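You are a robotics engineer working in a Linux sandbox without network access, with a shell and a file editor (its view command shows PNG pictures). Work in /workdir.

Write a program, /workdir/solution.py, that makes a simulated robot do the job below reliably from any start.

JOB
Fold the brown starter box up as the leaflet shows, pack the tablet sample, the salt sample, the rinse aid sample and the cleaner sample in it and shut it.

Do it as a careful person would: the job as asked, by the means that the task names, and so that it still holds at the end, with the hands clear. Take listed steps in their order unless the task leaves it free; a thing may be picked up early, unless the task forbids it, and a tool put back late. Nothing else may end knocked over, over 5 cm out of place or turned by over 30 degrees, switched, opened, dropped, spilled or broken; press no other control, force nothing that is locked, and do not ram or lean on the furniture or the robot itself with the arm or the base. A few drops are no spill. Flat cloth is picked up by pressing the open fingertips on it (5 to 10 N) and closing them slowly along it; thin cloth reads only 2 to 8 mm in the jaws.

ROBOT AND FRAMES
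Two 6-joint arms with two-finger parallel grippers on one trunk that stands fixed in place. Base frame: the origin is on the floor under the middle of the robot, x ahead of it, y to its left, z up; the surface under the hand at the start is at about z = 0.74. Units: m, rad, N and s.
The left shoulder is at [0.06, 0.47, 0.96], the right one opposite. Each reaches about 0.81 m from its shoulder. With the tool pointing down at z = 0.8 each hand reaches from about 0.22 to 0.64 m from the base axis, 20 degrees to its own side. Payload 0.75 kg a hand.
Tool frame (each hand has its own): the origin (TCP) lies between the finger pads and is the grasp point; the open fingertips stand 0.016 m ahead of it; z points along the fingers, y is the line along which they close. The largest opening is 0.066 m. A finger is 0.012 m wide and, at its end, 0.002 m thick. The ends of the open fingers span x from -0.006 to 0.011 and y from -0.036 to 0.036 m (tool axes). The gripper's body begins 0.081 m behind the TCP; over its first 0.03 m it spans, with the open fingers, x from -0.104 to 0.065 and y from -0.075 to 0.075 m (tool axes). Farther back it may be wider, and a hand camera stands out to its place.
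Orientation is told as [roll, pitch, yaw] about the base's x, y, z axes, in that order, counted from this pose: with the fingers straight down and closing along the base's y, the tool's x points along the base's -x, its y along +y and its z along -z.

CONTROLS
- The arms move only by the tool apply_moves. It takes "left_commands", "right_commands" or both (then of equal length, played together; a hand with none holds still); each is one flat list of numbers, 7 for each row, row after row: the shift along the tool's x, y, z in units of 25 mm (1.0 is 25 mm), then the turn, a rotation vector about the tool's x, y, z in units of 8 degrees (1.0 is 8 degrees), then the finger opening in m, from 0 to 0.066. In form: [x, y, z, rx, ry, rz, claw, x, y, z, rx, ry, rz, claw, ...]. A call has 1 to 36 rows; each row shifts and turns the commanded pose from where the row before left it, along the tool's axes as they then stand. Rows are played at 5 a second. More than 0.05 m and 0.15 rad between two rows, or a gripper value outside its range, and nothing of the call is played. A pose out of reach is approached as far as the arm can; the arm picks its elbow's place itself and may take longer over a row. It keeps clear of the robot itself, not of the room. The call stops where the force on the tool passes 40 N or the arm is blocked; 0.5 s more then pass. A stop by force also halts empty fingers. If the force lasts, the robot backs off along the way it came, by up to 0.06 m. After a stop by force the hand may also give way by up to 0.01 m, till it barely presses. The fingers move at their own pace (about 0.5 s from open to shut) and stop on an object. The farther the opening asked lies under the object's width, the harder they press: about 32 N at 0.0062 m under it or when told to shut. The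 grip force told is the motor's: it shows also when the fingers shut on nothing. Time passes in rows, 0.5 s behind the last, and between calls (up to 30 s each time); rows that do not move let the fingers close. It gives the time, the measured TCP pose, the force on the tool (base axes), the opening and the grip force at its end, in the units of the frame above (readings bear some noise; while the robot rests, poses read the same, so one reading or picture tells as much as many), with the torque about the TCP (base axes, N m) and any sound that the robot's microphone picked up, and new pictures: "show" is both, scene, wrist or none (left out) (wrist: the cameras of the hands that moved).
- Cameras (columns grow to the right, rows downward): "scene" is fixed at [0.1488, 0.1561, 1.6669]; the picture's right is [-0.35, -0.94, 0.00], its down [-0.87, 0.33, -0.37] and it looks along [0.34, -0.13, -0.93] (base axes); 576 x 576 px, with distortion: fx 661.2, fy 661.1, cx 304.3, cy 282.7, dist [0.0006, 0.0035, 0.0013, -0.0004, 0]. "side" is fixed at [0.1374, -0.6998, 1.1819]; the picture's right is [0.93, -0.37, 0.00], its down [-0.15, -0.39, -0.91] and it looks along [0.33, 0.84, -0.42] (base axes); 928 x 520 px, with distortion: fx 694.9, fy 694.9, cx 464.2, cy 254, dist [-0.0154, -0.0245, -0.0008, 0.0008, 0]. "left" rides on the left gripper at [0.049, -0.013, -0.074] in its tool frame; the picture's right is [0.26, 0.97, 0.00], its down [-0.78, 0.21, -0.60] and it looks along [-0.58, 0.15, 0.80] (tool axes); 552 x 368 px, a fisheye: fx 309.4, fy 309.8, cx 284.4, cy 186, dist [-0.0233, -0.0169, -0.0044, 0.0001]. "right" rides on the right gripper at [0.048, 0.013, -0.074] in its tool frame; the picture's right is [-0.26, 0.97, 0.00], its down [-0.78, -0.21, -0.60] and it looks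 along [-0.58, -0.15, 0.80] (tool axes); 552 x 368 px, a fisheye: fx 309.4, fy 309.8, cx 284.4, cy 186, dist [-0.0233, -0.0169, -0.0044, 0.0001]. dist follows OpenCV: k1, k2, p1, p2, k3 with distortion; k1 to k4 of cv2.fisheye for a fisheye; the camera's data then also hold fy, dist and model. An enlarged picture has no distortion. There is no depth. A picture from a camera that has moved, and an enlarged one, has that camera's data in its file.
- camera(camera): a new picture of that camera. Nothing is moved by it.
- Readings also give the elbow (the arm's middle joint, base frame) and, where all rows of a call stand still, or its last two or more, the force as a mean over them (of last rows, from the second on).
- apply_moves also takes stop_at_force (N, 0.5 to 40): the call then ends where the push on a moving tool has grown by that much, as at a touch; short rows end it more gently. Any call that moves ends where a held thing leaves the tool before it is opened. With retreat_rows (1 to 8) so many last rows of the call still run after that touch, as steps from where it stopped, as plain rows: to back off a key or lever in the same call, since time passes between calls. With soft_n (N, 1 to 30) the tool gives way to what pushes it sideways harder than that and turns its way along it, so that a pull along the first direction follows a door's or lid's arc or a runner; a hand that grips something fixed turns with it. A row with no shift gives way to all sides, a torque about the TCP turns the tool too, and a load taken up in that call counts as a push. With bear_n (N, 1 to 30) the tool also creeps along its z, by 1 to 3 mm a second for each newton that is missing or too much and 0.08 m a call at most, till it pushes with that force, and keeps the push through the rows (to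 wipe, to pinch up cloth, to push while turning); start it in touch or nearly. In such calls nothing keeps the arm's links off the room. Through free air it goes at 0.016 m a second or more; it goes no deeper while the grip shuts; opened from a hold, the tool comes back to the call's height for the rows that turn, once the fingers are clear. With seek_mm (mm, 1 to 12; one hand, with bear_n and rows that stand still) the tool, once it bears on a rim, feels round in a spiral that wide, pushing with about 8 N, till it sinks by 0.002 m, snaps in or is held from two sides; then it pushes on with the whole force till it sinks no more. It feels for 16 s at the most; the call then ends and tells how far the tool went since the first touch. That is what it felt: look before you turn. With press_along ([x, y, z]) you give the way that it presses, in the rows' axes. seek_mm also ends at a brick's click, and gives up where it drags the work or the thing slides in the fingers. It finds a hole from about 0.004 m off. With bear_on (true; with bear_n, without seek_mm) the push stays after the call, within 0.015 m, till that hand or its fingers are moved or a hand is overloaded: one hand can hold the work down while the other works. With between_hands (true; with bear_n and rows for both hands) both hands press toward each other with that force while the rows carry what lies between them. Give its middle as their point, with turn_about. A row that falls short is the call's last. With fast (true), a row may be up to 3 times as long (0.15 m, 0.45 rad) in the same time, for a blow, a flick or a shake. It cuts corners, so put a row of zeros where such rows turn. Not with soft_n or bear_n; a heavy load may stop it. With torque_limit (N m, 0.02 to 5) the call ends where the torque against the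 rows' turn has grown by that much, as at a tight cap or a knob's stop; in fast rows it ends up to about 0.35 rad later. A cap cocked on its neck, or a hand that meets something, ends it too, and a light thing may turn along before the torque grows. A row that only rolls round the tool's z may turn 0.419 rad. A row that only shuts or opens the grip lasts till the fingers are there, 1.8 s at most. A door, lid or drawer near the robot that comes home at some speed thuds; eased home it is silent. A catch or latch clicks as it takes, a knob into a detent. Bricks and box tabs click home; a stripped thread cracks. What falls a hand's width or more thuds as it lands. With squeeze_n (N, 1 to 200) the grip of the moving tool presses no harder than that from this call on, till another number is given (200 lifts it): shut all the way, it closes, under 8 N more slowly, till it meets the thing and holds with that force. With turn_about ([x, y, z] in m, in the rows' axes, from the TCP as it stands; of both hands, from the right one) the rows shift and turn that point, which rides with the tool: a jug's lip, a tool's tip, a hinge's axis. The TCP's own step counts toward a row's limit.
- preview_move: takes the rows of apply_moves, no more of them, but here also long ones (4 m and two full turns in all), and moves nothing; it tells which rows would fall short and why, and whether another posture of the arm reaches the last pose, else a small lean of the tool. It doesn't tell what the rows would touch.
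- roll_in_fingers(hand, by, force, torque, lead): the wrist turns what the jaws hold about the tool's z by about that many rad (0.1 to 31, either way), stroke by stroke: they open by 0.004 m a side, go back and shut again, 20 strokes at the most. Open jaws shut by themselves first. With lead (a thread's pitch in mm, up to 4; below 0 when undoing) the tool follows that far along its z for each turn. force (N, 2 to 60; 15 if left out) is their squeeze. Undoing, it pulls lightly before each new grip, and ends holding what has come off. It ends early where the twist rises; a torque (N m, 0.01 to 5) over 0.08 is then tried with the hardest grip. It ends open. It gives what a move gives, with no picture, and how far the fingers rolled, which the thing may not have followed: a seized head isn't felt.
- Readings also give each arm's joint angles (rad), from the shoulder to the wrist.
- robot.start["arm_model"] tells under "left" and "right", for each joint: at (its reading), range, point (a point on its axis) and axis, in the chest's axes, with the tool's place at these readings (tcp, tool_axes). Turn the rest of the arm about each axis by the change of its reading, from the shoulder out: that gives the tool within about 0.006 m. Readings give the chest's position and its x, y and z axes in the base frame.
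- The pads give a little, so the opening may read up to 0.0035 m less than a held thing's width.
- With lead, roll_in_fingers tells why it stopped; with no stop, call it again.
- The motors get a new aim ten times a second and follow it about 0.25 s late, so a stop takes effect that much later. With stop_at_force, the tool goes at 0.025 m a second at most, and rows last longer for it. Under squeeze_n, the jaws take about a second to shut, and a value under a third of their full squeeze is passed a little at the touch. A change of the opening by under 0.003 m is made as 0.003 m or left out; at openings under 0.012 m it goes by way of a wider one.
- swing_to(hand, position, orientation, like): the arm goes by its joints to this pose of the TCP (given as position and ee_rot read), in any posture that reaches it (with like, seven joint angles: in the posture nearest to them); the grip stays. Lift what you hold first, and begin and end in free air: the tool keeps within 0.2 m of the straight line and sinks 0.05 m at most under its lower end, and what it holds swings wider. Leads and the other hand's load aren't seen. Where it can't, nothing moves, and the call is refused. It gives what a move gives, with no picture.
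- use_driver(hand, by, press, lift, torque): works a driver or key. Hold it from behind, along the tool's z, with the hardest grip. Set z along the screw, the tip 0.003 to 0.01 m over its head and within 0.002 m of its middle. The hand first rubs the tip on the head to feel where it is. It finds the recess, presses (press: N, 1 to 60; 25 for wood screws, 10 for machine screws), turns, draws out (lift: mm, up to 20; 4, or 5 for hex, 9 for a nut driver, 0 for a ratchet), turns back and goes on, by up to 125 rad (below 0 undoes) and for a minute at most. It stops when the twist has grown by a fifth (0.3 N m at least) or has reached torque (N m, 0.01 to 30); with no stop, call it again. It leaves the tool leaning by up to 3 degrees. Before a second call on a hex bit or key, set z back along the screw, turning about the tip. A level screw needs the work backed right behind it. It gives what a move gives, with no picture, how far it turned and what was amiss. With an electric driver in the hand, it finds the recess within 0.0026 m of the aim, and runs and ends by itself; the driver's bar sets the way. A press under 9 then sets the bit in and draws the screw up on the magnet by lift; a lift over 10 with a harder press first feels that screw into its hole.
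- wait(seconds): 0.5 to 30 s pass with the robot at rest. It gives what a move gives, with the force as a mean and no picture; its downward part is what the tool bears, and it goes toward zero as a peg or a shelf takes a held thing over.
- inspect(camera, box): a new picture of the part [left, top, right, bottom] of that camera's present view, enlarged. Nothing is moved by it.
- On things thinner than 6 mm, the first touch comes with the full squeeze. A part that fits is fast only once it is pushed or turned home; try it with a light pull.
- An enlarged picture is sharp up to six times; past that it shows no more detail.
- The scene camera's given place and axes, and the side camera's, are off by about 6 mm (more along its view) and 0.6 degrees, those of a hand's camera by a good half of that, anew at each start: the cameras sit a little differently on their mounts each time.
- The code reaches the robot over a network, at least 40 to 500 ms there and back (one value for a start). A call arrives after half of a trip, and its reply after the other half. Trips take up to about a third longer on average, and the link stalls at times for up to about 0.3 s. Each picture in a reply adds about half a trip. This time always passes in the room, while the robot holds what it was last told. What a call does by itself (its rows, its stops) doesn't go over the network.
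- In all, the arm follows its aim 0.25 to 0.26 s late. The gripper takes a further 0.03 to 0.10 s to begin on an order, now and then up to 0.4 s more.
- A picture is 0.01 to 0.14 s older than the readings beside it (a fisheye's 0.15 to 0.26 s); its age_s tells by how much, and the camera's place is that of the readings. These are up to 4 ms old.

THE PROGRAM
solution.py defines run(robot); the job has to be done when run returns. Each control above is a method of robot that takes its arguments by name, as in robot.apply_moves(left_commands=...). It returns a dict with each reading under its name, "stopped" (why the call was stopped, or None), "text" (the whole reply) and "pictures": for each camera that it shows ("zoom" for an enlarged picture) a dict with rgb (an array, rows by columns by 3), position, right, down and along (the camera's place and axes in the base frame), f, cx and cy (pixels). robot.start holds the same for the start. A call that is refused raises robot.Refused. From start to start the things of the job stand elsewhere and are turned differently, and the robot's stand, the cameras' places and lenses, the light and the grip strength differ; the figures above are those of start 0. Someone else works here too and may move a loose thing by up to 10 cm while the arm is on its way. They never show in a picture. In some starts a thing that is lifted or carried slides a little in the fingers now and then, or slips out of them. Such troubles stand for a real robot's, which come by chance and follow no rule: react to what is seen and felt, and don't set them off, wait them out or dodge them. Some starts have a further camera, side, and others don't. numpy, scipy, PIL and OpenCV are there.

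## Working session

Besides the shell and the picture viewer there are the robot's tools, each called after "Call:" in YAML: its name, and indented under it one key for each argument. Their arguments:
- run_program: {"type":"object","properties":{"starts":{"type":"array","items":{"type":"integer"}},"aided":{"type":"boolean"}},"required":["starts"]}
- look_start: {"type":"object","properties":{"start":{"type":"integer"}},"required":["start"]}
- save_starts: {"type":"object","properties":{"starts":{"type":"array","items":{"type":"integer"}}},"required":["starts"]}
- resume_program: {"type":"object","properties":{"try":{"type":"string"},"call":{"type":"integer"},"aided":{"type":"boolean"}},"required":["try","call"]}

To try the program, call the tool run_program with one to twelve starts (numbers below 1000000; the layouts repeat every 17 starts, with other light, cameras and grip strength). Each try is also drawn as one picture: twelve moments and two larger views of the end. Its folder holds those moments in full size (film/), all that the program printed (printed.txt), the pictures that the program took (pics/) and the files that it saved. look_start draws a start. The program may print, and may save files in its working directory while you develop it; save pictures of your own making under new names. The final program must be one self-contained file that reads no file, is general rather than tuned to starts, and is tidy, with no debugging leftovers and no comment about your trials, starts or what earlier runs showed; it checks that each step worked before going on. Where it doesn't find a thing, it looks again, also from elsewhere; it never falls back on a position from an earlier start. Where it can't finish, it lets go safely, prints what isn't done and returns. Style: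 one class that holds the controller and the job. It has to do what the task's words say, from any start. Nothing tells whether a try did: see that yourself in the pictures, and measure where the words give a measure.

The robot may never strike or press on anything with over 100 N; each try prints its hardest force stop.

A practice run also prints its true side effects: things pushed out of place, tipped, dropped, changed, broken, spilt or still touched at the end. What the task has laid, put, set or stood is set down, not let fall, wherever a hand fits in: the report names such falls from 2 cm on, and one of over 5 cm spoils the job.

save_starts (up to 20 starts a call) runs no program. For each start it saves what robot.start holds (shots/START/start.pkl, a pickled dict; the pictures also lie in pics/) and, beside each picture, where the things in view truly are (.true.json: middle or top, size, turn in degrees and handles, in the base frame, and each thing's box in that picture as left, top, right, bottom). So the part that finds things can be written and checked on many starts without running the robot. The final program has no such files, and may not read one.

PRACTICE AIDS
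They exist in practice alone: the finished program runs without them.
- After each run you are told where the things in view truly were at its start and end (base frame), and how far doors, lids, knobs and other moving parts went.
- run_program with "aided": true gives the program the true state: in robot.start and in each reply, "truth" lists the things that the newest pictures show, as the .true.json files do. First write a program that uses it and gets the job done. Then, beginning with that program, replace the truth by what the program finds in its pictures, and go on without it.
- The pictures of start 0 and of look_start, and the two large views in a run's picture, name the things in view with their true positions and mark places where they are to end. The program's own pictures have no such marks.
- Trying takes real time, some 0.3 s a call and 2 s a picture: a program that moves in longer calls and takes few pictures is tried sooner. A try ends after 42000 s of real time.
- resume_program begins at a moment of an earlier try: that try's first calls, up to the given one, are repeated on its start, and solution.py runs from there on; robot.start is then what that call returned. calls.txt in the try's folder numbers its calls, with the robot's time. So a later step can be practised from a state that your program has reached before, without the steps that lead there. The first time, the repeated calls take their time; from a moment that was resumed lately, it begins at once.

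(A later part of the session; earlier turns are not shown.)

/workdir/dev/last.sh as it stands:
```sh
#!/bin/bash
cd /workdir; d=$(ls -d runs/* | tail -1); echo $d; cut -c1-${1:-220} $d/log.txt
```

```bash
cd /workdir && dev/last.sh 250 | tr -d "'"
```

```text
runs/100_start10
-12 w30 {front: 87.8, top: 78.3, inner: 80.2, side+: 90.0, side-: 91.9} box [-1.2  6.   1. ] 179.0 0 tips [  2. -72.  15.] [  2. -42.   9.]
   STOP call 598 stopped in row 2 (left hand): the held thing left the tool; the commanded p
-12 w24 {front: 89.0, top: 80.2, inner: 85.6, side+: 90.0, side-: 91.7} box [-1.2  5.   2. ] 178.0 0 tips [  2. -72.  15.] [  2. -49.  10.]
-12 w11 {front: 90.6, top: 68.7, inner: 111.3, side+: 89.9, side-: 91.7} box [-3.2  5.9  3. ] 178.0 1 tips [ -0. -69.  16.] [ -0. -58.  14.]
-16 w12 {front: 90.6, top: 70.9, inner: 109.2, side+: 90.0, side-: 91.6} box [-1.  1.  5.] 178.0 3 tips [  2. -73.  21.] [  2. -62.  18.]
-20 w13 {front: 90.6, top: 73.2, inner: 107.0, side+: 90.1, side-: 91.5} box [-1. -0.  6.] 178.0 3 tips [  2. -76.  23.] [  2. -63.  19.]
-24 w16 {front: 90.6, top: 74.4, inner: 105.9, side+: 90.1, side-: 91.4} box [0. 0. 6.] 178.0 4 tips [  3. -78.  25.] [  2. -63.  19.]
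-28 w18 {front: 90.6, top: 74.6, inner: 105.7, side+: 90.2, side-: 91.2} box [ 0. -1.  7.] 178.0 4 tips [  2. -80.  27.] [  1. -64.  19.]
-12 w10 {front: 90.5, top: 73.6, inner: 106.7, side+: 90.1, side-: 91.2} box [-3.1  1.9  5. ] 177.0 3 tips [ -2. -71.  21.] [ -2. -62.  19.]
0 w8 {front: 89.9, top: 72.7, inner: 107.5, side+: 90.1, side-: 91.3} box [-1.1  2.   2. ] 178.0 1 tips [  1. -70.  14.] [  1. -62.  14.]
-12 w10 {front: 90.5, top: 75.3, inner: 105.0, side+: 90.1, side-: 91.5} box [0. 0. 5.] 178.0 3 tips [  3. -73.  20.] [  3. -63.  18.]
-20 w14 {front: 90.6, top: 76.3, inner: 104.1, side+: 90.2, side-: 91.4} box [ 0. -1.  6.] 178.0 3 tips [  2. -77.  22.] [  2. -64.  18.]
-28 w18 {front: 90.6, top: 76.7, inner: 103.7, side+: 90.2, side-: 91.2} box [ 0.1 -2.   7. ] 178.0 4 tips [  2. -81.  26.] [  2. -65.  18.]
18 c649 t1066 roll_front | held inner74 front87 top80 side-92 ear+89 ear-90 side+90 => front90 top76 inner103 side+90 ear+90 side-91 ear-90 rear-70 @403,-7,178 d[-1, 5, 0]
```

```bash
cd /workdir && ls && wc -l src/* && cat src/10_head.py src/20_arm.py
```

```text
dev
exp
pics
runs
shots
solution.py
src
start0
view
  175 src/10_head.py
  202 src/20_arm.py
  148 src/25_plan.py
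  347 src/30_vision.py
   96 src/35_things.py
  409 src/40_fold.py
  156 src/50_pack.py
  166 src/60_job.py
 1699 total
"""Fold the starter box, pack the four samples and shut it."""
import re
from collections import Counter

import cv2
import numpy as np
from scipy.optimize import minimize
from scipy.spatial import ConvexHull, cKDTree
from scipy.spatial.transform import Rotation

MM = 0.001
DEG = np.pi / 180
TABLE = 0.74
HANDS = ("left", "right")
OTHER = {"left": "right", "right": "left"}
SIDE = {"left": 1, "right": -1}
OPEN = 0.066
UP = np.array([0.0, 0.0, 1.0])
FREE = np.zeros(3)
HOVER = 0.11

# Arm: link lengths, joint limits and the behaviour of the servos.
SHOULDER = {hand: np.array([0.06, 0.47 * SIDE[hand], 0.96]) for hand in HANDS}
UPPER_ARM = np.array([0.05955, 0.0, 0.3])
FOREARM = 0.3
WRIST = 0.1998
JOINT_LOW = np.array([-2.0, -1.2, 0.42, -1.9, 0.2, -2.9])
JOINT_HIGH = np.array([2.0, 1.17, 2.7, 1.9, 2.05, 2.9])
EASY_LOW = np.array([-110, -60, 42, -100, 22, -150]) * DEG
EASY_HIGH = np.array([110, 60, 150, 100, 112, 150]) * DEG
TRUNK_FRONT, TRUNK_TOP = 0.172, 0.895
READ_SIGNS = {"left": np.array([-1, 1, 1, -1, 1, -1]), "right": np.ones(6)}
FRICTION_BAND = np.array([0.09, 0.78, 0.36, 0.14, 0.18, 0.14]) * DEG
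SAG = np.array([0.0, 0.144, 0.13, 0.4, 0.4, 0.0]) * DEG
STIFFNESS = np.array([43.0, 250.0, 227.0, 10.4, 37.0, 10.4])
TOOL_DOWN = np.diag([-1.0, 1.0, -1.0])
FLANGE = np.array([[0.0, 0.0, 1.0], [0.0, 1.0, 0.0], [-1.0, 0.0, 0.0]])

# Hand, in tool axes (mm). A finger is given for the +y side of a shut hand.
FINGERTIP = np.array([2.6, 0.0, 16.5]) * MM
FINGER = np.array([
    [7.4, 0.5, 17.0], [-2.1, 0.5, 16.2], [7.4, 1.6, 17.0], [-2.1, 1.6, 16.2],
    [16.5, 5.0, -28], [15, 26, -28], [-19, 5, -28], [-19, 26, -28],
    [27, 6, -42], [27, 26, -42], [27, 7, -60], [27, 26, -60],
    [-33, 7, -64], [-33, 26, -64], [12, 7, -81], [12, 26, -81], [-26, 7, -81], [-26, 26, -81]]) * MM
FINGER_OUTLINE = [((7.4, 1.6, 17.0), (12.0, 16.6, -10.0)), ((7.4, 0.6, 17.0), (-2.1, 0.5, 16.2)),
                  ((-2.1, 0.5, 16.2), (-13.5, 3.5, -13.8))]
FINGER_FACES = ConvexHull(FINGER).equations
HAND_BLOCKS = np.array([((-30, -75, -109), (16, 75, -81)), ((-33, -40, -109), (30, 40, -100)),
                        ((40, -27, -96), (66, 27, -70)), ((-104, -24, -158), (-52, 24, -104)),
                        ((-55, -22, -150), (22, 22, -105)), ((-42, -32, -215), (22, 32, -145))]) * MM

# The blank, lying flat (mm): x across, y from the front wall to the lid, z up from the card's middle.
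CARD = 3.0
PANELS = {
    "base": (None, None, None, [(-91.5, -71.5), (91.5, -71.5), (91.5, 71.5), (-91.5, 71.5)], ""),
    "front": ("base", (0, -71.5), (-1, 0), [(-91.5, -116.5), (91.5, -116.5), (91.5, -71.5), (-91.5, -71.5)], "13"),
    "top": ("front", (0, -116.5), (-1, 0), [(-88.5, -123.5), (88.5, -123.5), (88.5, -116.5), (-88.5, -116.5)], "13"),
    "inner": ("top", (0, -123.5), (-1, 0),
              [(-88.5, -123.5), (-85.5, -165.5), (-68, -165.5), (-65, -168.5), (-35, -168.5), (-32, -165.5),
               (32, -165.5), (35, -168.5), (65, -168.5), (68, -165.5), (85.5, -165.5), (88.5, -123.5)], "013579a"),
    "back": ("base", (0, 71.5), (1, 0), [(-91.5, 71.5), (91.5, 71.5), (91.5, 116.5), (-91.5, 116.5)], "13"),
    "lid": ("back", (0, 116.5), (1, 0), [(-87, 116.5), (87, 116.5), (87, 249.5), (-87, 249.5)], ""),
    "flap": ("lid", (0, 249.5), (1, 0), [(-82, 249.5), (82, 249.5), (70, 286), (-70, 286)], "123"),
}
for sign, mark in ((1, "+"), (-1, "-")):
    for name, parent, pivot, axis, corners, cuts in (
            ("side", "base", (91.5, 0), (0, -1), [(91.5, -68), (136.5, -68), (136.5, 68), (91.5, 68)], "1"),
            ("ear", "side" + mark, (115, -68), (-1, 0),
             [(94, -68), (94, -126), (124.5, -126), (134.7, -105.5), (134.7, -68)], "0123"),
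            ("rear", "side" + mark, (115, 68), (1, 0),
             [(135, 68), (135, 100.5), (124.5, 121), (94.3, 121), (94.3, 68)], "0123"),
            ("wing", "lid", (87, 183), (0, -1),
             [(87, 243), (87, 124), (95, 125.5), (103, 130.5), (110, 138), (117, 148.5), (124.5, 164), (124.5, 229)],
             "1234567")):
        PANELS[name + mark] = (parent, (sign * pivot[0], pivot[1]), (axis[0], sign * axis[1]),
                               [(sign * x, y) for x, y in corners], cuts)
FOLDS = [name for name in PANELS if name != "base"]

# The samples, in packing order: size (mm), tint (log of red and of blue over green), and berth in the box (mm, degrees).
SAMPLES = {"rinse aid": ((64, 32, 18), (-0.52, 0.47), (-35, 35, 0)),
           "cleaner": ((56, 36, 18), (0.50, -0.90), (35, 34, 0)),
           "tablet": ((62, 40, 18), (0.26, 0.52), (-31, -21, 90)),
           "salt": ((62, 40, 18), (-0.82, -0.04), (31, -21, 90))}
CORNERS = np.array([(x, y, z) for x in (-0.5, 0.5) for y in (-0.5, 0.5) for z in (0, 1)])

# Where each unknown sits in the vector that the pictures refine, and how well it is known beforehand.
SLOTS = {"left": slice(0, 12), "right": slice(12, 24), "scene": slice(24, 30), "box": slice(30, 33)}
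SLOTS.update({name: slice(33 + i, 34 + i) for i, name in enumerate(FOLDS)})
ARM_SPREAD = np.r_[np.array([1.2, 1.2, 1.2, 3, 2.5, 3]) * DEG, [4 * MM] * 3, [0.4 * DEG] * 3]
SPREAD = np.r_[ARM_SPREAD, ARM_SPREAD, [8 * MM] * 3, [0.7 * DEG] * 3, 0.05, 0.05, 0.3, [0.5] * len(FOLDS)]


def turn(vector):
    angle = np.sqrt(vector[0] ** 2 + vector[1] ** 2 + vector[2] ** 2)
    if angle < 1e-12:
        return np.eye(3)
    x, y, z = np.asarray(vector) / angle
    cross = np.array([[0, -z, y], [z, 0, -x], [-y, x, 0]])
    return np.eye(3) + np.sin(angle) * cross + (1 - np.cos(angle)) * cross @ cross


def turn_vector(matrix):
    return Rotation.from_matrix(matrix).as_rotvec()


def about_x(angle):
    c, s = np.cos(angle), np.sin(angle)
    return np.array([[1, 0, 0], [0, c, -s], [0, s, c]])


def about_y(angle):
    c, s = np.cos(angle), np.sin(angle)
    return np.array([[c, 0, s], [0, 1, 0], [-s, 0, c]])


def about_z(angle):
    c, s = np.cos(angle), np.sin(angle)
    return np.array([[c, -s, 0], [s, c, 0], [0, 0, 1]])


def unit(vector):
    vector = np.asarray(vector, float)
    return vector / (np.linalg.norm(vector, axis=-1, keepdims=True) + 1e-12)


def wrap(angle):
    return (angle + np.pi) % (2 * np.pi) - np.pi


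def attitude(heading, tilt, roll=0.0):
    """Tool axes for fingers that lean by tilt toward heading and are rolled about themselves (degrees)."""
    return about_z(heading * DEG) @ about_y(-tilt * DEG) @ TOOL_DOWN @ about_z(roll * DEG)


def straddling(inward, tilt, lean, flip):
    """Tool axes for jaws that close across a crease. The fingers point inward by tilt and along it by lean."""
    z = inward * np.sin(tilt * DEG) - UP * np.cos(tilt * DEG)
    y = (inward * np.cos(tilt * DEG) + UP * np.sin(tilt * DEG)) * flip
    return np.stack([np.cross(y, z), y, z], 1) @ about_y(-lean * DEG)


class Setback(Exception):
    """A step did not come out as it should."""


class Unfinished(Exception):
    """A step could not be done, for all its tries."""


class StarterBoxJob:
    def __init__(self, robot):
        self.robot = robot
        self.reply = robot.start
        self.scene_camera = robot.start["pictures"]["scene"]
        self.estimate = np.zeros(len(SPREAD))
        self.sent = {hand: self.read_pose(hand) for hand in HANDS}
        self.aim = {hand: self.read_joints(hand) for hand in HANDS}
        self.heading = {hand: np.zeros(6) for hand in HANDS}
        self.trim = {hand: np.zeros(6) for hand in HANDS}
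        self.push = {hand: np.zeros(3) for hand in HANDS}
        self.width = {hand: OPEN for hand in HANDS}
        self.clicks = 0
        self.tries = Counter()
        self.doubtful = []
        self.samples = {}
        self.clutter = np.zeros((0, 3))
        self.mount = {}
        for hand in HANDS:
            place, axes = self.given_camera(robot.start["pictures"][hand])
            tcp, tool = self.read_pose(hand)
            self.mount[hand] = tool.T @ (place - tcp), tool.T @ axes
        self.edges = self.cut_edges()
        self.grids = self.panel_grids()

    # ------------------------------------------------------------------ arm model

    @staticmethod
    def chain(hand, q):
        """TCP, tool axes, elbow and wrist for six joint angles."""
        axes = about_z(q[0]) @ about_y(q[1])
        elbow = SHOULDER[hand] + axes @ UPPER_ARM
        axes = axes @ about_y(q[2] - np.pi / 2)
        wrist = elbow + FOREARM * axes[:, 0]
        axes = axes @ about_x(q[3]) @ about_y(q[4]) @ about_x(q[5])
        return wrist + WRIST * axes[:, 0], axes @ FLANGE, elbow, wrist

    @staticmethod
    def solve(hand, tcp, tool):
        """Joint angles for a tool pose; the arm is stretched toward a pose that is out of reach."""
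        reach = tcp - WRIST * tool[:, 2] - SHOULDER[hand]
        upper, lean = np.linalg.norm(UPPER_ARM), np.arctan2(UPPER_ARM[2], UPPER_ARM[0])
        span = min(np.linalg.norm(reach), upper + FOREARM - 1e-6)
        rise = np.arctan2(reach[2], np.hypot(reach[0], reach[1]))
        rise += np.arccos((upper ** 2 + span ** 2 - FOREARM ** 2) / (2 * upper * span))
        bend = np.arccos((upper ** 2 + FOREARM ** 2 - span ** 2) / (2 * upper * FOREARM))
        q = [np.arctan2(reach[1], reach[0]), lean - rise, 1.5 * np.pi - bend - lean]
        rest = (about_z(q[0]) @ about_y(q[1] + q[2] - np.pi / 2)).T @ tool @ FLANGE.T
        return np.array(q + [np.arctan2(rest[1, 0], -rest[2, 0]), np.arccos(np.clip(rest[0, 0], -1, 1)),
                             np.arctan2(rest[0, 1], rest[0, 2])])

    def joint_axes(self, hand, q):
        """The direction of each joint's axis and a point on it."""
        _, tool, elbow, wrist = self.chain(hand, q)
        level = about_z(q[0])[:, 1]
        forearm = unit(wrist - elbow)
        directions = np.array([[0, 0, 1], level, level, forearm, turn(forearm * q[3]) @ level, tool[:, 2]])
        return directions, np.array([SHOULDER[hand], SHOULDER[hand], elbow, wrist, wrist, wrist])

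    def tip_jacobian(self, hand, q):
        tcp, tool, _, _ = self.chain(hand, q)
        directions, points = self.joint_axes(hand, q)
        return np.cross(directions, tcp + tool @ FINGERTIP - points).T

    def weight_torque(self, hand, q):
        tcp, tool, elbow, wrist = self.chain(hand, q)
        directions, points = self.joint_axes(hand, q)
        torque = np.zeros(6)
        for mass, centre, joints in ((0.8, 0.75 * elbow + 0.25 * SHOULDER[hand], 2), (0.75, (elbow + wrist) / 2, 3),
                                     (0.1, wrist, 3), (0.75, tcp + tool @ [-0.01, 0, -0.11], 6)):
            torque[:joints] -= 9.81 * mass * np.cross(directions, centre - points)[:joints, 2]
        return torque

    def read_pose(self, hand):
        angles = self.reply[hand + "_ee_rot"]
        return np.array(self.reply[hand + "_position"]), Rotation.from_euler("xyz", angles).as_matrix() @ TOOL_DOWN

    def read_joints(self, hand):
        return self.solve(hand, *self.read_pose(hand))

    def joints(self, hand):
        """The true joint angles: the readings with the calibrated offsets."""
        return self.read_joints(hand) + self.estimate[SLOTS[hand]][:6]

    def tip(self, hand, finger=0, q=None, width=None):
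        """Where the middle of the fingertips is (finger 0), or the tip of the finger on the -y or +y side."""
        tcp, tool, _, _ = self.chain(hand, self.joints(hand) if q is None else q)
        width = self.reply[hand + "_width"] if width is None else width
        return tcp + tool @ (FINGERTIP + [0, finger * width / 2, 0])

    def posture(self, hand, point, tool, finger=0, width=0.0):
        """Joint angles that put a fingertip at a point."""
        return self.solve(hand, point - tool @ (FINGERTIP + [0, finger * width / 2, 0]), tool)

    @staticmethod
    def in_range(q):
        return bool(np.all(q > JOINT_LOW) and np.all(q < JOINT_HIGH))

    def hand_parts(self, width):
        """The hand as convex parts in tool axes: the two fingers first."""
        parts = [(FINGER + [0, width / 2, 0]) * [1, side, 1] for side in (-1, 1)]
        for low, high in HAND_BLOCKS:
            parts.append(np.array(np.meshgrid(*zip(low, high))).reshape(3, -1).T)
        return parts

    def arm_parts(self, hand, q, width):
        tcp, tool, elbow, wrist = self.chain(hand, q)
        parts = [tcp + part @ tool.T for part in self.hand_parts(width)]
        corners = np.vstack([np.eye(3), -np.eye(3)]) * 0.042
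        for a, b in ((wrist, elbow), (elbow, SHOULDER[hand])):
            parts.append(np.vstack([a + corners, b + corners]))
        return parts

    # ------------------------------------------------------------------ motion

    def command_pose(self, hand, q, push):
        """The pose to ask for, so that the soft joints end up at q and press with the force push."""
        step = q - self.aim[hand]
        self.heading[hand] = np.clip(self.heading[hand] + step / (0.04 * DEG), -1, 1)
        self.aim[hand], self.push[hand] = q, push
        lead = FRICTION_BAND * self.heading[hand] - SAG * self.weight_torque(hand, q) + self.trim[hand]
        lead += self.tip_jacobian(hand, q).T @ push / STIFFNESS
        return self.chain(hand, q - self.estimate[SLOTS[hand]][:6] + lead)[:2]

    def play(self, tracks, carrying=False, **options):
        """Play rows of (joints, opening, push) for one hand or both."""
        count = max(len(track) for track in tracks.values())
        batch, sources = {hand: [] for hand in tracks}, []
        for index in range(count):
            goals = {}
            for hand, track in tracks.items():
                q, self.width[hand], push = track[min(index, len(track) - 1)]
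                goals[hand] = self.command_pose(hand, q, push)
            pieces = 1 + int(max(max(np.linalg.norm(goal[0] - self.sent[hand][0]) / 0.048,
                                     np.linalg.norm(turn_vector(self.sent[hand][1].T @ goal[1])) / 0.145)
                                 for hand, goal in goals.items()))
            sources += [index] * pieces
            for hand, (place, axes) in goals.items():
                shift = (place - self.sent[hand][0]) / pieces
                swing = turn_vector(self.sent[hand][1].T @ axes) / pieces
                for piece in range(pieces):
                    before = self.sent[hand][1] @ turn(swing * piece)
                    batch[hand].append([*(before.T @ shift / 0.025), *(swing / (8 * DEG)), self.width[hand]])
                self.sent[hand] = place, axes
        size = -(-len(sources) // -(-len(sources) // 36))
        for first in range(0, len(sources), size):
            commands = {hand + "_commands": [float(v) for row in rows[first:first + size] for v in row]
                        for hand, rows in batch.items()}
            self.reply = self.robot.apply_moves(**commands, **options)
            self.clicks += sum(line.count("click") for line in self.reply["text"].splitlines() if "heard" in line)
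            stopped = self.reply["stopped"]
            if stopped:
                for hand in tracks:
                    self.start_afresh(hand)
                if carrying or "left the tool" not in stopped:
                    raise Setback(stopped.split(";")[0])
                # Card that leaves the jaws is no mishap: the rest of the rows follow.
                row = re.search(r"row (\d+)", stopped)
                if row:
                    index = sources[min(first + int(row.group(1)), len(sources) - 1)]
                    self.play({hand: track[min(index, len(track) - 1):] for hand, track in tracks.items()})
                return
            short = [hand for hand in tracks if f"{hand} hand out of reach" in self.reply["text"]]
            for hand in short:
                self.start_afresh(hand)
            if short:
                return

    def start_afresh(self, hand):
        """After a stop, the robot holds the hand where it has got to."""
        q = self.read_joints(hand)
        self.sent[hand] = self.chain(hand, q - SAG * self.weight_torque(hand, q))[:2]
        self.aim[hand] = self.joints(hand)
        self.heading[hand], self.trim[hand], self.push[hand] = np.zeros(6), np.zeros(6), np.zeros(3)

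    def swing(self, hand, q):
        """Go to a posture straight through joint space."""
        self.trim[hand] = np.zeros(6)
        place, axes = self.command_pose(hand, q, np.zeros(3))
        angles = Rotation.from_matrix(axes @ TOOL_DOWN).as_euler("xyz")
        self.reply = self.robot.swing_to(hand=hand, position=place.tolist(), orientation=angles.tolist(),
                                         like=np.insert(q * READ_SIGNS[hand], 2, 0.0).tolist())
        self.sent[hand] = place, axes
        if self.reply["stopped"]:
            self.start_afresh(hand)
            raise Setback(self.reply["stopped"].split(";")[0])

    def set_width(self, hand, width, **options):
        if width != self.width[hand]:
            self.play({hand: [(self.aim[hand], width, self.push[hand])]}, **options)

    def line_track(self, hand, stops, step=0.01, finger=0, start=None):
        """Rows along which a fingertip runs straight from stop to stop: (point, tool axes, opening, push)."""
        q, width, push = start or (self.aim[hand], self.width[hand], self.push[hand])
        here, tool = self.tip(hand, finger, q, width), self.chain(hand, q)[1]
        track = []
        for point, axes, opening, force in stops:
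            swing = turn_vector(tool.T @ axes)
            count = 1 + int(max(np.linalg.norm(point - here) / step, np.linalg.norm(swing) / min(0.13, 12 * step),
                                abs(opening - width) / (2 * step) if finger else 0))
            for share in np.linspace(0, 1, count + 1)[1:]:
                gap = width + (opening - width) * share if finger else opening
                q = self.posture(hand, here + (point - here) * share, tool @ turn(swing * share), finger, gap)
                track.append((q, gap, push + (np.asarray(force, float) - push) * share))
            here, tool, width, push = point, axes, opening, np.asarray(force, float)
        return track

    def glide(self, hand, point, tool=None, width=None, push=(0, 0, 0), step=0.01, finger=0, **options):
        tool = self.chain(hand, self.aim[hand])[1] if tool is None else tool
        width = self.width[hand] if width is None else width
        track = self.line_track(hand, [(np.asarray(point, float), tool, width, push)], step, finger)
        self.play({hand: track}, **options)

    def settle(self, hand, tolerance=0.8 * MM, tries=3):
        """In free air, work off what the servos still miss of the aim."""
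        for _ in range(tries):
            if np.linalg.norm(self.tip(hand) - self.tip(hand, q=self.aim[hand])) < tolerance:
                return
            miss = self.aim[hand] - self.joints(hand)
            moving = np.abs(miss) > np.array([0.04, 0.04, 0.05, 0.25, 0.1, 0.5]) * DEG
            turned = moving & (miss * self.heading[hand] <= 0)
            self.heading[hand] = np.where(moving, np.sign(miss), self.heading[hand])
            self.trim[hand] = self.trim[hand] + np.where(moving, np.where(turned, 0.5, 0.9) * miss, 0)
            self.play({hand: [(self.aim[hand], self.width[hand], self.push[hand])]})

    def parked(self, hand):
        return self.posture(hand, np.array([0.30, 0.43 * SIDE[hand], 0.95]), attitude(-20 * SIDE[hand], 5))
```

```bash
cd /workdir && cat src/25_plan.py src/30_vision.py
```

```text
    def trace(self, hand, stops, finger=0, step=0.005, most=5.0, extra=FREE):
        """Lead a fingertip from stop to stop against a load; what it lags is made up by a push of at most so many N."""
        for point, tool, width, push in stops:
            self.glide(hand, point, tool, width, push + extra, step, finger)
            slope = self.tip_jacobian(hand, self.aim[hand])
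            lag = point - self.tip(hand, finger, width=width)
            extra = extra + 0.7 * np.linalg.solve(slope / STIFFNESS @ slope.T, lag)
            extra = extra * min(1.0, most / (np.linalg.norm(extra) + 1e-9))
        return extra

    def come_down(self, hand, stop, finger=0):
        """Swing to above a stop and lower the fingertip to it."""
        point, tool, width, _ = stop
        above = np.r_[point[:2], max(point[2] + 0.03, TABLE + HOVER)]
        self.set_width(hand, width)
        self.swing(hand, self.posture(hand, above, tool, finger, width))
        self.glide(hand, point, tool, finger=finger, step=0.012)

    def withdraw(self, hand, way=FREE):
        """Ease the push, then leave by a shift and upward, and park."""
        tool, width = self.chain(hand, self.aim[hand])[1], self.width[hand]
        here = self.tip(hand, 0, self.aim[hand], width)
        clear = here + way + UP * 0.004
        above = np.r_[clear[:2], max(clear[2] + 0.03, TABLE + HOVER)]
        track = [(self.aim[hand], width, self.push[hand] * share) for share in (0.5, 0.0)]
        track += self.line_track(hand, [(clear, tool, width, FREE), (above, tool, width, FREE)], 0.012, start=track[-1])
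        self.play({hand: track})
        self.park(hand)

    def park(self, hand):
        if np.abs(self.aim[hand] - self.parked(hand)).max() > 0.01:
            self.swing(hand, self.parked(hand))

    def back_off(self):
        """Let go of whatever the hands hold or press, and take them out of the way."""
        for hand in sorted(HANDS, key=lambda hand: np.linalg.norm(self.push[hand])) * 2:
            try:
                if self.tip(hand)[2] < TABLE + 0.19:
                    self.set_width(hand, min(self.reply[hand + "_width"] + 0.012, OPEN))
                    self.withdraw(hand, -self.chain(hand, self.aim[hand])[1][:, 2] * 0.03)
                self.park(hand)
            except (Setback, self.robot.Refused):
                self.start_afresh(hand)

    # ------------------------------------------------------------------ keeping clear

    @staticmethod
    def panel_grids():
        """Points all over each panel."""
        grids = {}
        for name, (_, _, _, corners, _) in PANELS.items():
            corners = np.array(corners, np.float32)
            spans = [np.linspace(low, high, 2 + int((high - low) / 8)) for low, high in zip(corners.min(0), corners.max(0))]
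            grids[name] = np.array([(x, y, 0) for x in spans[0] for y in spans[1]
                                    if cv2.pointPolygonTest(corners, (float(x), float(y)), True) > -0.5]) * MM
        return grids

    def card_points(self, skip=()):
        """Points on those panels that stand up from the table."""
        points = np.vstack([shift + self.grids[name] @ axes.T
                            for name, (shift, axes) in self.panel_frames().items() if name not in skip])
        return points[points[:, 2] > TABLE + 0.007]

    def arm_points(self, hand, poses):
        """Points all over an arm in some poses of (joints, opening)."""
        shares = np.array([0.0, 0.25, 0.5])[:, None, None, None]
        points = np.vstack([(part[:, None] * shares + part * (1 - shares)).reshape(-1, 3)
                            for q, width in poses for part in self.arm_parts(hand, q, width)[:-1]])
        return np.unique(np.round(points / 0.008), axis=0) * 0.008

    def gap(self, hand, q, width, points):
        """About how far a hand is from the nearest of some points."""
        tcp, tool, _, _ = self.chain(hand, q)
        local = (points - tcp) @ tool
        local = local[np.linalg.norm(local + [0, 0, 0.1], axis=1) < 0.16]
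        if not len(local):
            return 0.04
        local[:, 1] = np.abs(local[:, 1])
        fingers = ((local - [0, width / 2, 0]) @ FINGER_FACES[:, :3].T + FINGER_FACES[:, 3]).max(1).min()
        blocks = np.maximum(HAND_BLOCKS[:, 0] - local[:, None], local[:, None] - HAND_BLOCKS[:, 1]).max(2).min()
        return min(fingers, blocks)

    def crowding(self, hand, q, width, card, arm):
        """By how many mm a hand lacks room from the table, the trunk, points on the card and points on the other arm."""
        tcp, tool, _, _ = self.chain(hand, q)
        body = tcp + np.vstack([part[4:] if len(part) > 8 else part for part in self.hand_parts(width)]) @ tool.T
        lacks = [TABLE + 0.012 - body[:, 2].min(),
                 0.008 + np.minimum(TRUNK_FRONT - body[:, 0], TRUNK_TOP - body[:, 2]).max(),
                 0.006 - self.gap(hand, q, width, card), 0.022 - self.gap(hand, q, width, arm)]
        return np.maximum(lacks, 0) / MM

    @staticmethod
    def strain(q):
        """By how many degrees joints come too near their ends."""
        excess = np.maximum(np.maximum(EASY_LOW - q, q - EASY_HIGH), 0).sum() / DEG
        return excess + excess ** 2 / 10

    def rate(self, hand, options, card=None, arm=None):
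        """Of options (cost, finger, stops), the one that the arm reaches best and with room to spare, and its poses."""
        card, arm = (np.zeros((0, 3)) if points is None else points for points in (card, arm))
        rated = []
        for cost, finger, stops in options:
            keys = [stops[i] for i in np.unique(np.linspace(0, len(stops) - 1, 5).round().astype(int))]
            poses = [(self.posture(hand, point, tool, finger, width), width) for point, tool, width, _ in keys]
            cost += np.abs(np.diff([q for q, _ in poses], axis=0)).max(initial=0) // 2.6 * 100
            rated.append((cost + max(self.strain(q) for q, _ in poses), finger, stops, poses))
        best = (np.inf,)
        for cost, finger, stops, poses in sorted(rated, key=lambda entry: entry[0]):
            if cost >= best[0]:
                break
            lacks = np.max([self.crowding(hand, q, width, card, arm) for q, width in poses], 0)
            if cost + 2 * lacks.sum() < best[0]:
                best = cost + 2 * lacks.sum(), finger, stops, poses, lacks
        self.note_choice(hand, *best)
        return best[:4]

    def choose(self, hand, options, card=None, arm=None):
        cost, *choice = self.rate(hand, options, card, arm)
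        if cost > 160:
            raise Setback(f"the {hand} hand has no good way there")
        return choice

    def note_choice(self, hand, cost, finger, stops, poses, lacks):
        pass

    def bearing(self, hand, point):
        """The heading from a shoulder to a point, in degrees."""
        return np.arctan2(*(point - SHOULDER[hand])[1::-1]) / DEG

    def hold_down(self, hand, spots, poses, force=13.0, widths=(OPEN, 0.035, 0.01)):
        """Press the card on the table with both open fingertips, clear of the other hand in the given poses."""
        options = []
        for cost, spot in spots:
            point = self.on_box(*spot, CARD)
            for veer in range(-90, 91, 15):
                for tilt in range(0, 46, 5):
                    tool = attitude(self.bearing(hand, point) + veer, tilt)
                    corner = UP * abs(tool[2] @ [4.8, 0, 0.4]) * MM
                    options += [(cost + abs(veer) / 30 + abs(tilt - 20) / 10 + (OPEN - width) * 60, 0,
                                 [(point + corner, tool, width, FREE)]) for width in widths]
        _, stops, _ = self.choose(hand, options, self.obstacles(), self.arm_points(OTHER[hand], poses))
        point, tool, width, _ = stops[0]
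        self.come_down(hand, (point + UP * 0.008, tool, width, FREE))
        self.settle(hand, 1.5 * MM)
        self.play({hand: [(self.posture(hand, point + UP * height, tool), width, -UP * force * share)
                          for height, share in ((0.004, 0), (0.001, 0), (0, 0.15), (0, 0.4), (0, 0.7), (0, 1))]})
        return point
    # ------------------------------------------------------------------ cameras

    @staticmethod
    def given_camera(picture):
        left, _, right = np.linalg.svd(np.stack([picture["right"], picture["down"], picture["along"]], 1))
        return np.array(picture["position"], float), left @ right

    @staticmethod
    def lens(picture, points):
        """Pixels of points given in the camera's axes."""
        x, y, z = points[..., 0], points[..., 1], points[..., 2]
        if picture.get("model") == "fisheye":
            radius = np.hypot(x, y) + 1e-12
            angle = np.minimum(np.arctan2(radius, z), 1.4)
            scale = angle * np.polyval(np.r_[picture["dist"][::-1], 1], angle ** 2) / radius
            a, b = x * scale, y * scale
        else:
            a, b = x / z, y / z
            if picture.get("model") == "radial":
                k1, k2, p1, p2, k3 = picture["dist"]
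                r2 = a * a + b * b
                scale = 1 + r2 * (k1 + r2 * (k2 + r2 * k3))
                a, b = (a * scale + 2 * p1 * a * b + p2 * (r2 + 2 * a * a),
                        b * scale + p1 * (r2 + 2 * b * b) + 2 * p2 * a * b)
        return np.stack([picture["cx"] + picture["f"] * a, picture["cy"] + picture.get("fy", picture["f"]) * b], -1)

    def wrist_mount(self, hand, estimate):
        place, axes = self.mount[hand]
        values = estimate[SLOTS[hand]]
        return place + values[6:9], turn(values[9:12]) @ axes

    def camera_pose(self, view, estimate=None):
        estimate = self.estimate if estimate is None else estimate
        name = view["camera"]
        values = estimate[SLOTS[name]]
        if name == "scene":
            place, axes = self.given_camera(self.scene_camera)
            return place + values[:3], turn(values[3:]) @ axes
        tcp, tool, _, _ = self.chain(name, view["joints"][name] + values[:6])
        place, axes = self.wrist_mount(name, estimate)
        return tcp + tool @ place, tool @ axes

    def project(self, view, points, estimate=None):
        place, axes = self.camera_pose(view, estimate)
        return self.lens(view, (points - place) @ axes)

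    def as_view(self, camera, picture):
        """A picture together with the arms' readings, and the maps that edges are sought in."""
        view = dict(picture, camera=camera)
        view["joints"] = {hand: self.read_joints(hand) for hand in HANDS}
        view["widths"] = {hand: self.reply[hand + "_width"] for hand in HANDS}
        colour = cv2.GaussianBlur(np.asarray(picture["rgb"], np.float32), (0, 0), 0.7)
        view["brown"] = (colour[..., 0] - colour[..., 2]) / (colour.sum(-1) + 60)
        view["light"] = np.log(colour.mean(-1) + 12)
        return view

    def look(self, camera, point=None, size=None):
        """A new view; of the scene camera, with a point, enlarged to the square of that size around it."""
        if point is None:
            return self.as_view(camera, self.robot.camera(camera=camera)["pictures"][camera])
        whole = dict(self.scene_camera, camera="scene")
        height, width = whole["rgb"].shape[:2]
        u, v = self.project(whole, np.asarray(point))
        half = min(size / 2 * whole["f"] / np.linalg.norm(point - whole["position"]), min(width, height) / 2)
        u, v = np.clip(u, half, width - half), np.clip(v, half, height - half)
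        box = [int(u - half), int(v - half), int(u + half), int(v + half)]
        return self.as_view("scene", self.robot.inspect(camera="scene", box=box)["pictures"]["zoom"])

    @staticmethod
    def sample(image, pixels):
        pixels = pixels.astype(np.float32)
        return cv2.remap(image, pixels[..., 0], pixels[..., 1], cv2.INTER_LINEAR, borderMode=cv2.BORDER_REPLICATE)

    def hidden_by_arms(self, view):
        """The pixels that the robot's own arms may cover."""
        mask = np.zeros(view["brown"].shape, np.uint8)
        place, axes = self.camera_pose(view)
        for hand in HANDS:
            q = view["joints"][hand] + self.estimate[SLOTS[hand]][:6]
            parts = self.arm_parts(hand, q, view["widths"][hand])
            if hand == view["camera"]:
                parts = [piece for finger in parts[:2] for piece in (finger[:8], finger[4:])]
            for part in parts:
                local = (np.vstack([part, ((part[:, None] + part) / 2).reshape(-1, 3)]) - place) @ axes
                local = local[local[:, 2] > 0.004]
                if len(local) > 2:
                    pixels = np.clip(self.lens(view, local), -4000, 4000).astype(np.int32)
                    cv2.fillConvexPoly(mask, cv2.convexHull(pixels), 1)
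        mask = cv2.dilate(mask, np.ones((7, 7), np.uint8))
        mask[:3], mask[-3:], mask[:, :3], mask[:, -3:] = 1, 1, 1, 1
        if view.get("model") == "fisheye":
            v, u = np.indices(mask.shape)
            mask[np.hypot(u - view["cx"], v - view["cy"]) > 0.95 * view["f"]] = 1
        return mask.astype(np.float32)

    # ------------------------------------------------------------------ the box as a model

    @staticmethod
    def cut_edges():
        """Points along the cut edges of each panel, with their outward directions."""
        edges = {}
        for name, (_, _, _, corners, cuts) in PANELS.items():
            corners = np.array(corners, float)
            points, normals = [], []
            for cut in cuts:
                a, b = corners[int(cut, 16)], corners[(int(cut, 16) + 1) % len(corners)]
                normal = unit([b[1] - a[1], a[0] - b[0], 0])
                normal *= np.sign(normal[:2] @ ((a + b) / 2 - corners.mean(0)))
                count = max(1, int(np.linalg.norm(b - a) / 4))
                for share in (np.arange(count) + 0.5) / count:
                    points.append([*(a + (b - a) * share), 0])
                    normals.append(normal)
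            if points:
                edges[name] = np.array(points) * MM, np.array(normals)
        return edges

    def panel_frames(self, estimate=None):
        """For each panel, the shift and the turn that take its flat coordinates into the room."""
        estimate = self.estimate if estimate is None else estimate
        x, y, yaw = estimate[SLOTS["box"]]
        frames = {"base": (np.array([x, y, TABLE + CARD * MM / 2]), about_z(yaw))}
        for name in FOLDS:
            parent, pivot, axis, _, _ = PANELS[name]
            pivot = np.array([*pivot, 0]) * MM
            fold = turn(np.array([*axis, 0]) * estimate[SLOTS[name]][0])
            shift, axes = frames[parent]
            frames[name] = shift + axes @ (pivot - fold @ pivot), axes @ fold
        return frames

    def on_box(self, x, y, z):
        """A point given in mm in the box's axes, z counted from the table."""
        place = self.estimate[SLOTS["box"]]
        return np.array([place[0], place[1], TABLE]) + about_z(place[2]) @ np.array([x, y, z]) * MM

    def in_box(self, point):
        place = self.estimate[SLOTS["box"]]
        return (point - [place[0], place[1], TABLE]) @ about_z(place[2]) / MM

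    def yaw(self):
        return self.estimate[SLOTS["box"]][2]

    def covered(self, points, eye, frames, skip):
        """Which points lie behind a panel as seen from eye."""
        hidden = np.zeros(len(points), bool)
        for name, (shift, axes) in frames.items():
            if name == skip:
                continue
            local, origin = (points - shift) @ axes / MM, (eye - shift) @ axes / MM
            behind = local[:, 2] * np.sign(origin[2]) < 0
            share = origin[2] / np.where(behind, origin[2] - local[:, 2], 1)
            hit = origin[:2] + (local[:, :2] - origin[:2]) * share[:, None]
            hull = cv2.convexHull(np.array(PANELS[name][3], np.float32))[:, 0]
            along = unit(np.roll(hull, -1, 0) - hull)
            offset = hit[:, None] - hull
            inside = (along[:, 0] * offset[..., 1] - along[:, 1] * offset[..., 0]).min(1) > -2
            hidden |= behind & inside
        return hidden

    def seek_steps(self, view, pixels, normals, reach, image, least, mask=None):
        """Along each normal, the strongest drop of the image within reach; tells where and whether found."""
        steps = np.arange(-reach - 3, reach + 3.1, 0.5)
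        line = pixels[:, None] + normals[:, None] * steps[:, None]
        profile = self.sample(image, line)
        drop = cv2.GaussianBlur(profile[:, :-4] - profile[:, 4:], (5, 1), 1.0)
        if mask is not None:
            blocked = self.sample(mask, line)
            drop[blocked[:, :-4] + blocked[:, 4:] > 0] = 0
        peak = np.zeros(drop.shape, bool)
        peak[:, 1:-1] = (drop[:, 1:-1] >= drop[:, :-2]) & (drop[:, 1:-1] > drop[:, 2:])
        best = np.argmax(drop * peak / (1 + (steps[2:-2] / reach) ** 2), 1).clip(1, drop.shape[1] - 2)
        a, b, c = (drop[np.arange(len(best)), best + k] for k in (-1, 0, 1))
        offset = steps[best + 2] + 0.25 * np.clip((a - c) / np.minimum(a + c - 2 * b, -1e-9), -1, 1)
        return pixels + normals * offset[:, None], b > least

    def image_normals(self, view, local, along, outward):
        """Pixels of edge points in the camera's axes, and the outward normals of the edges in the picture."""
        pixels = self.lens(view, local)
        tangent = unit(self.lens(view, local + along * 1e-4) - pixels)
        normals = np.stack([tangent[:, 1], -tangent[:, 0]], 1)
        side = ((self.lens(view, local + outward * 1e-4) - pixels) * normals).sum(1)
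        return pixels, normals * np.sign(side)[:, None], np.abs(side) / 0.1

    def match_card(self, view, reach):
        """Pair the visible cut edges of the model with edges in the picture."""
        eye, camera = self.camera_pose(view)
        frames = self.panel_frames()
        mask = self.hidden_by_arms(view)
        names, flat, world, along, outward = [], [], [], [], []
        for name, (points, normals) in self.edges.items():
            shift, axes = frames[name]
            face = np.sign((eye - shift) @ axes[:, 2]) * CARD * MM / 2
            points = points + [0, 0, face]
            spots = shift + points @ axes.T
            free = ~self.covered(spots, eye, frames, name)
            beyond = spots + normals @ axes.T * 4 * MM + unit(spots - eye) * 0.3
            free &= ~self.covered(beyond, eye, frames, name)
            names += [name] * free.sum()
            flat.append(points[free])
            world.append(spots[free])
            outward.append(normals[free] @ axes.T)
            along.append(np.cross(axes[:, 2], outward[-1]))
        names, flat = np.array(names), np.vstack(flat)
        local = (np.vstack(world) - eye) @ camera
        pixels, normals, scale = self.image_normals(view, local, np.vstack(along) @ camera, np.vstack(outward) @ camera)
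        seen = (local[:, 2] > 0.02) & (self.sample(mask, pixels[None])[0] == 0)
        if not seen.any():
            return None
        targets, found = self.seek_steps(view, pixels[seen], normals[seen], reach, view["brown"], 0.025, mask)
        names, flat = names[seen], flat[seen]
        groups = [(name, np.flatnonzero(names == name)) for name in np.unique(names)]

        def misses(estimate):
            spots, placed = np.empty_like(flat), self.panel_frames(estimate)
            for name, rows in groups:
                spots[rows] = placed[name][0] + flat[rows] @ placed[name][1].T
            return ((self.project(view, spots, estimate) - targets) * normals[seen]).sum(1)

        return dict(misses=misses, found=found, names=names, targets=targets, weight=1.0, view=view)

    def match_fingers(self, view, reach):
        """Pair the outlines of a hand's own fingertips with the picture: this ties its camera to them."""
        hand = view["camera"]
        points, along = [], []
        for side in (-1, 1):
            for a, b in np.array(FINGER_OUTLINE) * MM:
                for share in np.linspace(0.15, 0.9, 6):
                    points.append((a + (b - a) * share + [0, view["widths"][hand] / 2, 0]) * [1, side, 1])
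                    along.append(unit(b - a) * [1, side, 1])
        points, along = np.array(points), np.array(along)
        place, axes = self.wrist_mount(hand, self.estimate)
        inside = np.array([1.0, 36.5, 5.0]) * MM * np.c_[np.ones(36), np.sign(points[:, 1]), np.ones(36)]
        pixels, normals, _ = self.image_normals(view, (points - place) @ axes, along @ axes, (points - inside) @ axes)
        targets, found = self.seek_steps(view, pixels, normals, min(reach, 25), -view["light"], 0.15)

        def misses(estimate):
            place, axes = self.wrist_mount(hand, estimate)
            return ((self.lens(view, (points - place) @ axes) - targets) * normals).sum(1)

        return dict(misses=misses, found=found, names=np.array(["finger"] * 36), targets=targets, weight=0.5, view=view)

    def refine(self, views, free, reaches, prior=None, spread=None, fingers=False):
        """Move the free unknowns till the model's edges lie on those in the views; returns the last pairing."""
        index = np.arange(len(SPREAD))
        columns = np.concatenate([index[SLOTS[name]] for name in free])
        prior = self.estimate.copy() if prior is None else prior
        spread = SPREAD if spread is None else spread
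        matches = []
        for reach in reaches:
            matches = [self.match_card(view, reach) for view in views]
            if fingers:
                matches += [self.match_fingers(view, reach) for view in views if view["camera"] in free[:2]
                            and view["camera"] != "scene"]
            matches = [match for match in matches if match and match["found"].any()]
            scale = max(0.7, reach / 6)
            for match in matches:
                base = match["misses"](self.estimate)
                idle = np.concatenate([index[SLOTS[name]] for name in ("left", "right", "scene")
                                       if name != match["view"]["camera"]])
                match["slope"] = np.stack([base * 0 if column in idle else
                                           (match["misses"](self.estimate + 1e-5 * (index == column)) - base) / 1e-5
                                           for column in columns], 1)
            for _ in range(4):
                normal = np.diag(spread[columns] ** -2.0)
                pull = (self.estimate - prior)[columns] * spread[columns] ** -2.0
                for match in matches:
                    misses = match["misses"](self.estimate)
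                    weights = match["weight"] * match["found"] / (1 + (misses / scale) ** 2) / (3 * scale) ** 2
                    normal += match["slope"].T @ (match["slope"] * weights[:, None])
                    pull += match["slope"].T @ (weights * misses)
                self.estimate[columns] -= np.linalg.solve(normal, pull)
        for match in matches:
            match["good"] = match["found"] & (np.abs(match["misses"](self.estimate)) < 1.5)
        return matches

    @staticmethod
    def agreement(matches):
        """The share of the model's visible edge points that the pictures bear out."""
        return sum(match["good"].sum() for match in matches) / max(30, sum(len(match["good"]) for match in matches))

    def table_map(self, view, image, height, cell, x_range=(0.12, 0.86), y_range=(-0.55, 0.55)):
        """An image redrawn as a map of the level at that height above the table: rows along x, columns along y."""
        x, y = np.meshgrid(np.arange(*x_range, cell), np.arange(*y_range, cell), indexing="ij")
        pixels = self.project(view, np.stack([x, y, np.full_like(x, TABLE + height)], -1))
        inside = ((pixels > 0) & (pixels < np.array(image.shape[1::-1]) - 1)).all(-1)
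        return self.sample(image, pixels), inside, x, y

    def spot_blank(self, view):
        """Search the whole table for the outline of the flat blank."""
        cell = 0.004
        brown, inside, x, y = self.table_map(view, view["brown"], 0.0, cell, (0.0, 0.86), (-0.7, 0.7))
        inside &= self.table_map(view, self.hidden_by_arms(view), 0.0, cell, (0.0, 0.86), (-0.7, 0.7))[0] == 0
        low, high = np.percentile(brown[inside & (x > 0.3) & (x < 0.65) & (np.abs(y) < 0.22)], (15, 85))
        card = (np.clip((brown - (low + high) / 2) / (high - low) * 4, -1, 1) * (inside & (x > 0.22))).astype(np.float32)
        best = (-np.inf,)
        for yaw in np.arange(0, 360, 3) * DEG:
            shape = np.zeros((131, 131), np.uint8)
            for _, _, _, corners, _ in PANELS.values():
                corners = (np.array(corners) - [0, 59]) @ about_z(yaw)[:2, :2].T * MM / cell + 65
                cv2.fillPoly(shape, [np.round(corners[:, ::-1] * 8).astype(np.int32)], 1, shift=3)
            pattern = 2.0 * shape - cv2.dilate(shape, np.ones((9, 9), np.uint8))
            pattern -= 0.7 * cv2.erode(shape, np.ones((9, 9), np.uint8))
            score = cv2.filter2D(card, -1, pattern.astype(np.float32), borderType=cv2.BORDER_CONSTANT)
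            at = np.unravel_index(score.argmax(), score.shape)
            best = max(best, (score[at], *(np.array([x[at], y[at]]) - about_z(yaw)[:2, 1] * 0.059), wrap(yaw)))
        self.estimate[SLOTS["box"]] = best[1:]
        return self.agreement(self.refine([view], ["box"], (10, 6, 4, 3)))

    def survey_postures(self, hand):
        """Postures that show the blank to a hand's camera while they exercise every joint."""
        side, middle = SIDE[hand], self.on_box(0, 50, 0)
        for heading, tilt, roll, distance in ((50, 8, -110, 0.17), (95, 35, -130, 0.13), (50, 42, -70, 0.13),
                                              (5, 35, -10, 0.13), (50, 0, -10, 0.10), (100, 35, -20, 0.16),
                                              (50, 40, 40, 0.19), (5, 30, 100, 0.12), (50, 8, 100, 0.18),
                                              (95, 30, 70, 0.12)):
            tool = attitude(-side * heading, tilt, -side * roll)
            point = middle - tool[:, 2] * distance
            point[0] = max(point[0], 0.29)
            point[2] = max(point[2], TABLE + 0.11)
            for _ in range(20):
                q = self.posture(hand, point, tool)
                if self.in_range(q) and q[2] > 0.6:
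                    yield q
                    break
                point = point + unit((SHOULDER[hand] - point) * [0.3, 1, 0]) * 0.012

    def calibrate(self):
        """Find the blank, and from views of it the true joint angles and the true places of the cameras."""
        for hand in HANDS:
            self.swing(hand, self.parked(hand))
        self.spot_blank(self.look("scene"))
        views = [self.look("scene", self.on_box(0, 59, 0), 0.56)]
        for hand in HANDS:
            for q in self.survey_postures(hand):
                self.swing(hand, q)
                self.reply = self.robot.wait(seconds=0.5)
                views.append(self.look(hand))
            self.swing(hand, self.parked(hand))
        return self.fit_survey(views)

    def fit_survey(self, views):
        prior = np.zeros(len(SPREAD))
        prior[SLOTS["box"]] = self.estimate[SLOTS["box"]]
        matches = self.refine(views, ["left", "right", "scene", "box"], (60, 45, 30, 18, 10, 6, 4, 3), prior, fingers=True)
        for hand in HANDS:
            self.aim[hand] = self.aim[hand] + self.estimate[SLOTS[hand]][:6]
        return matches
```

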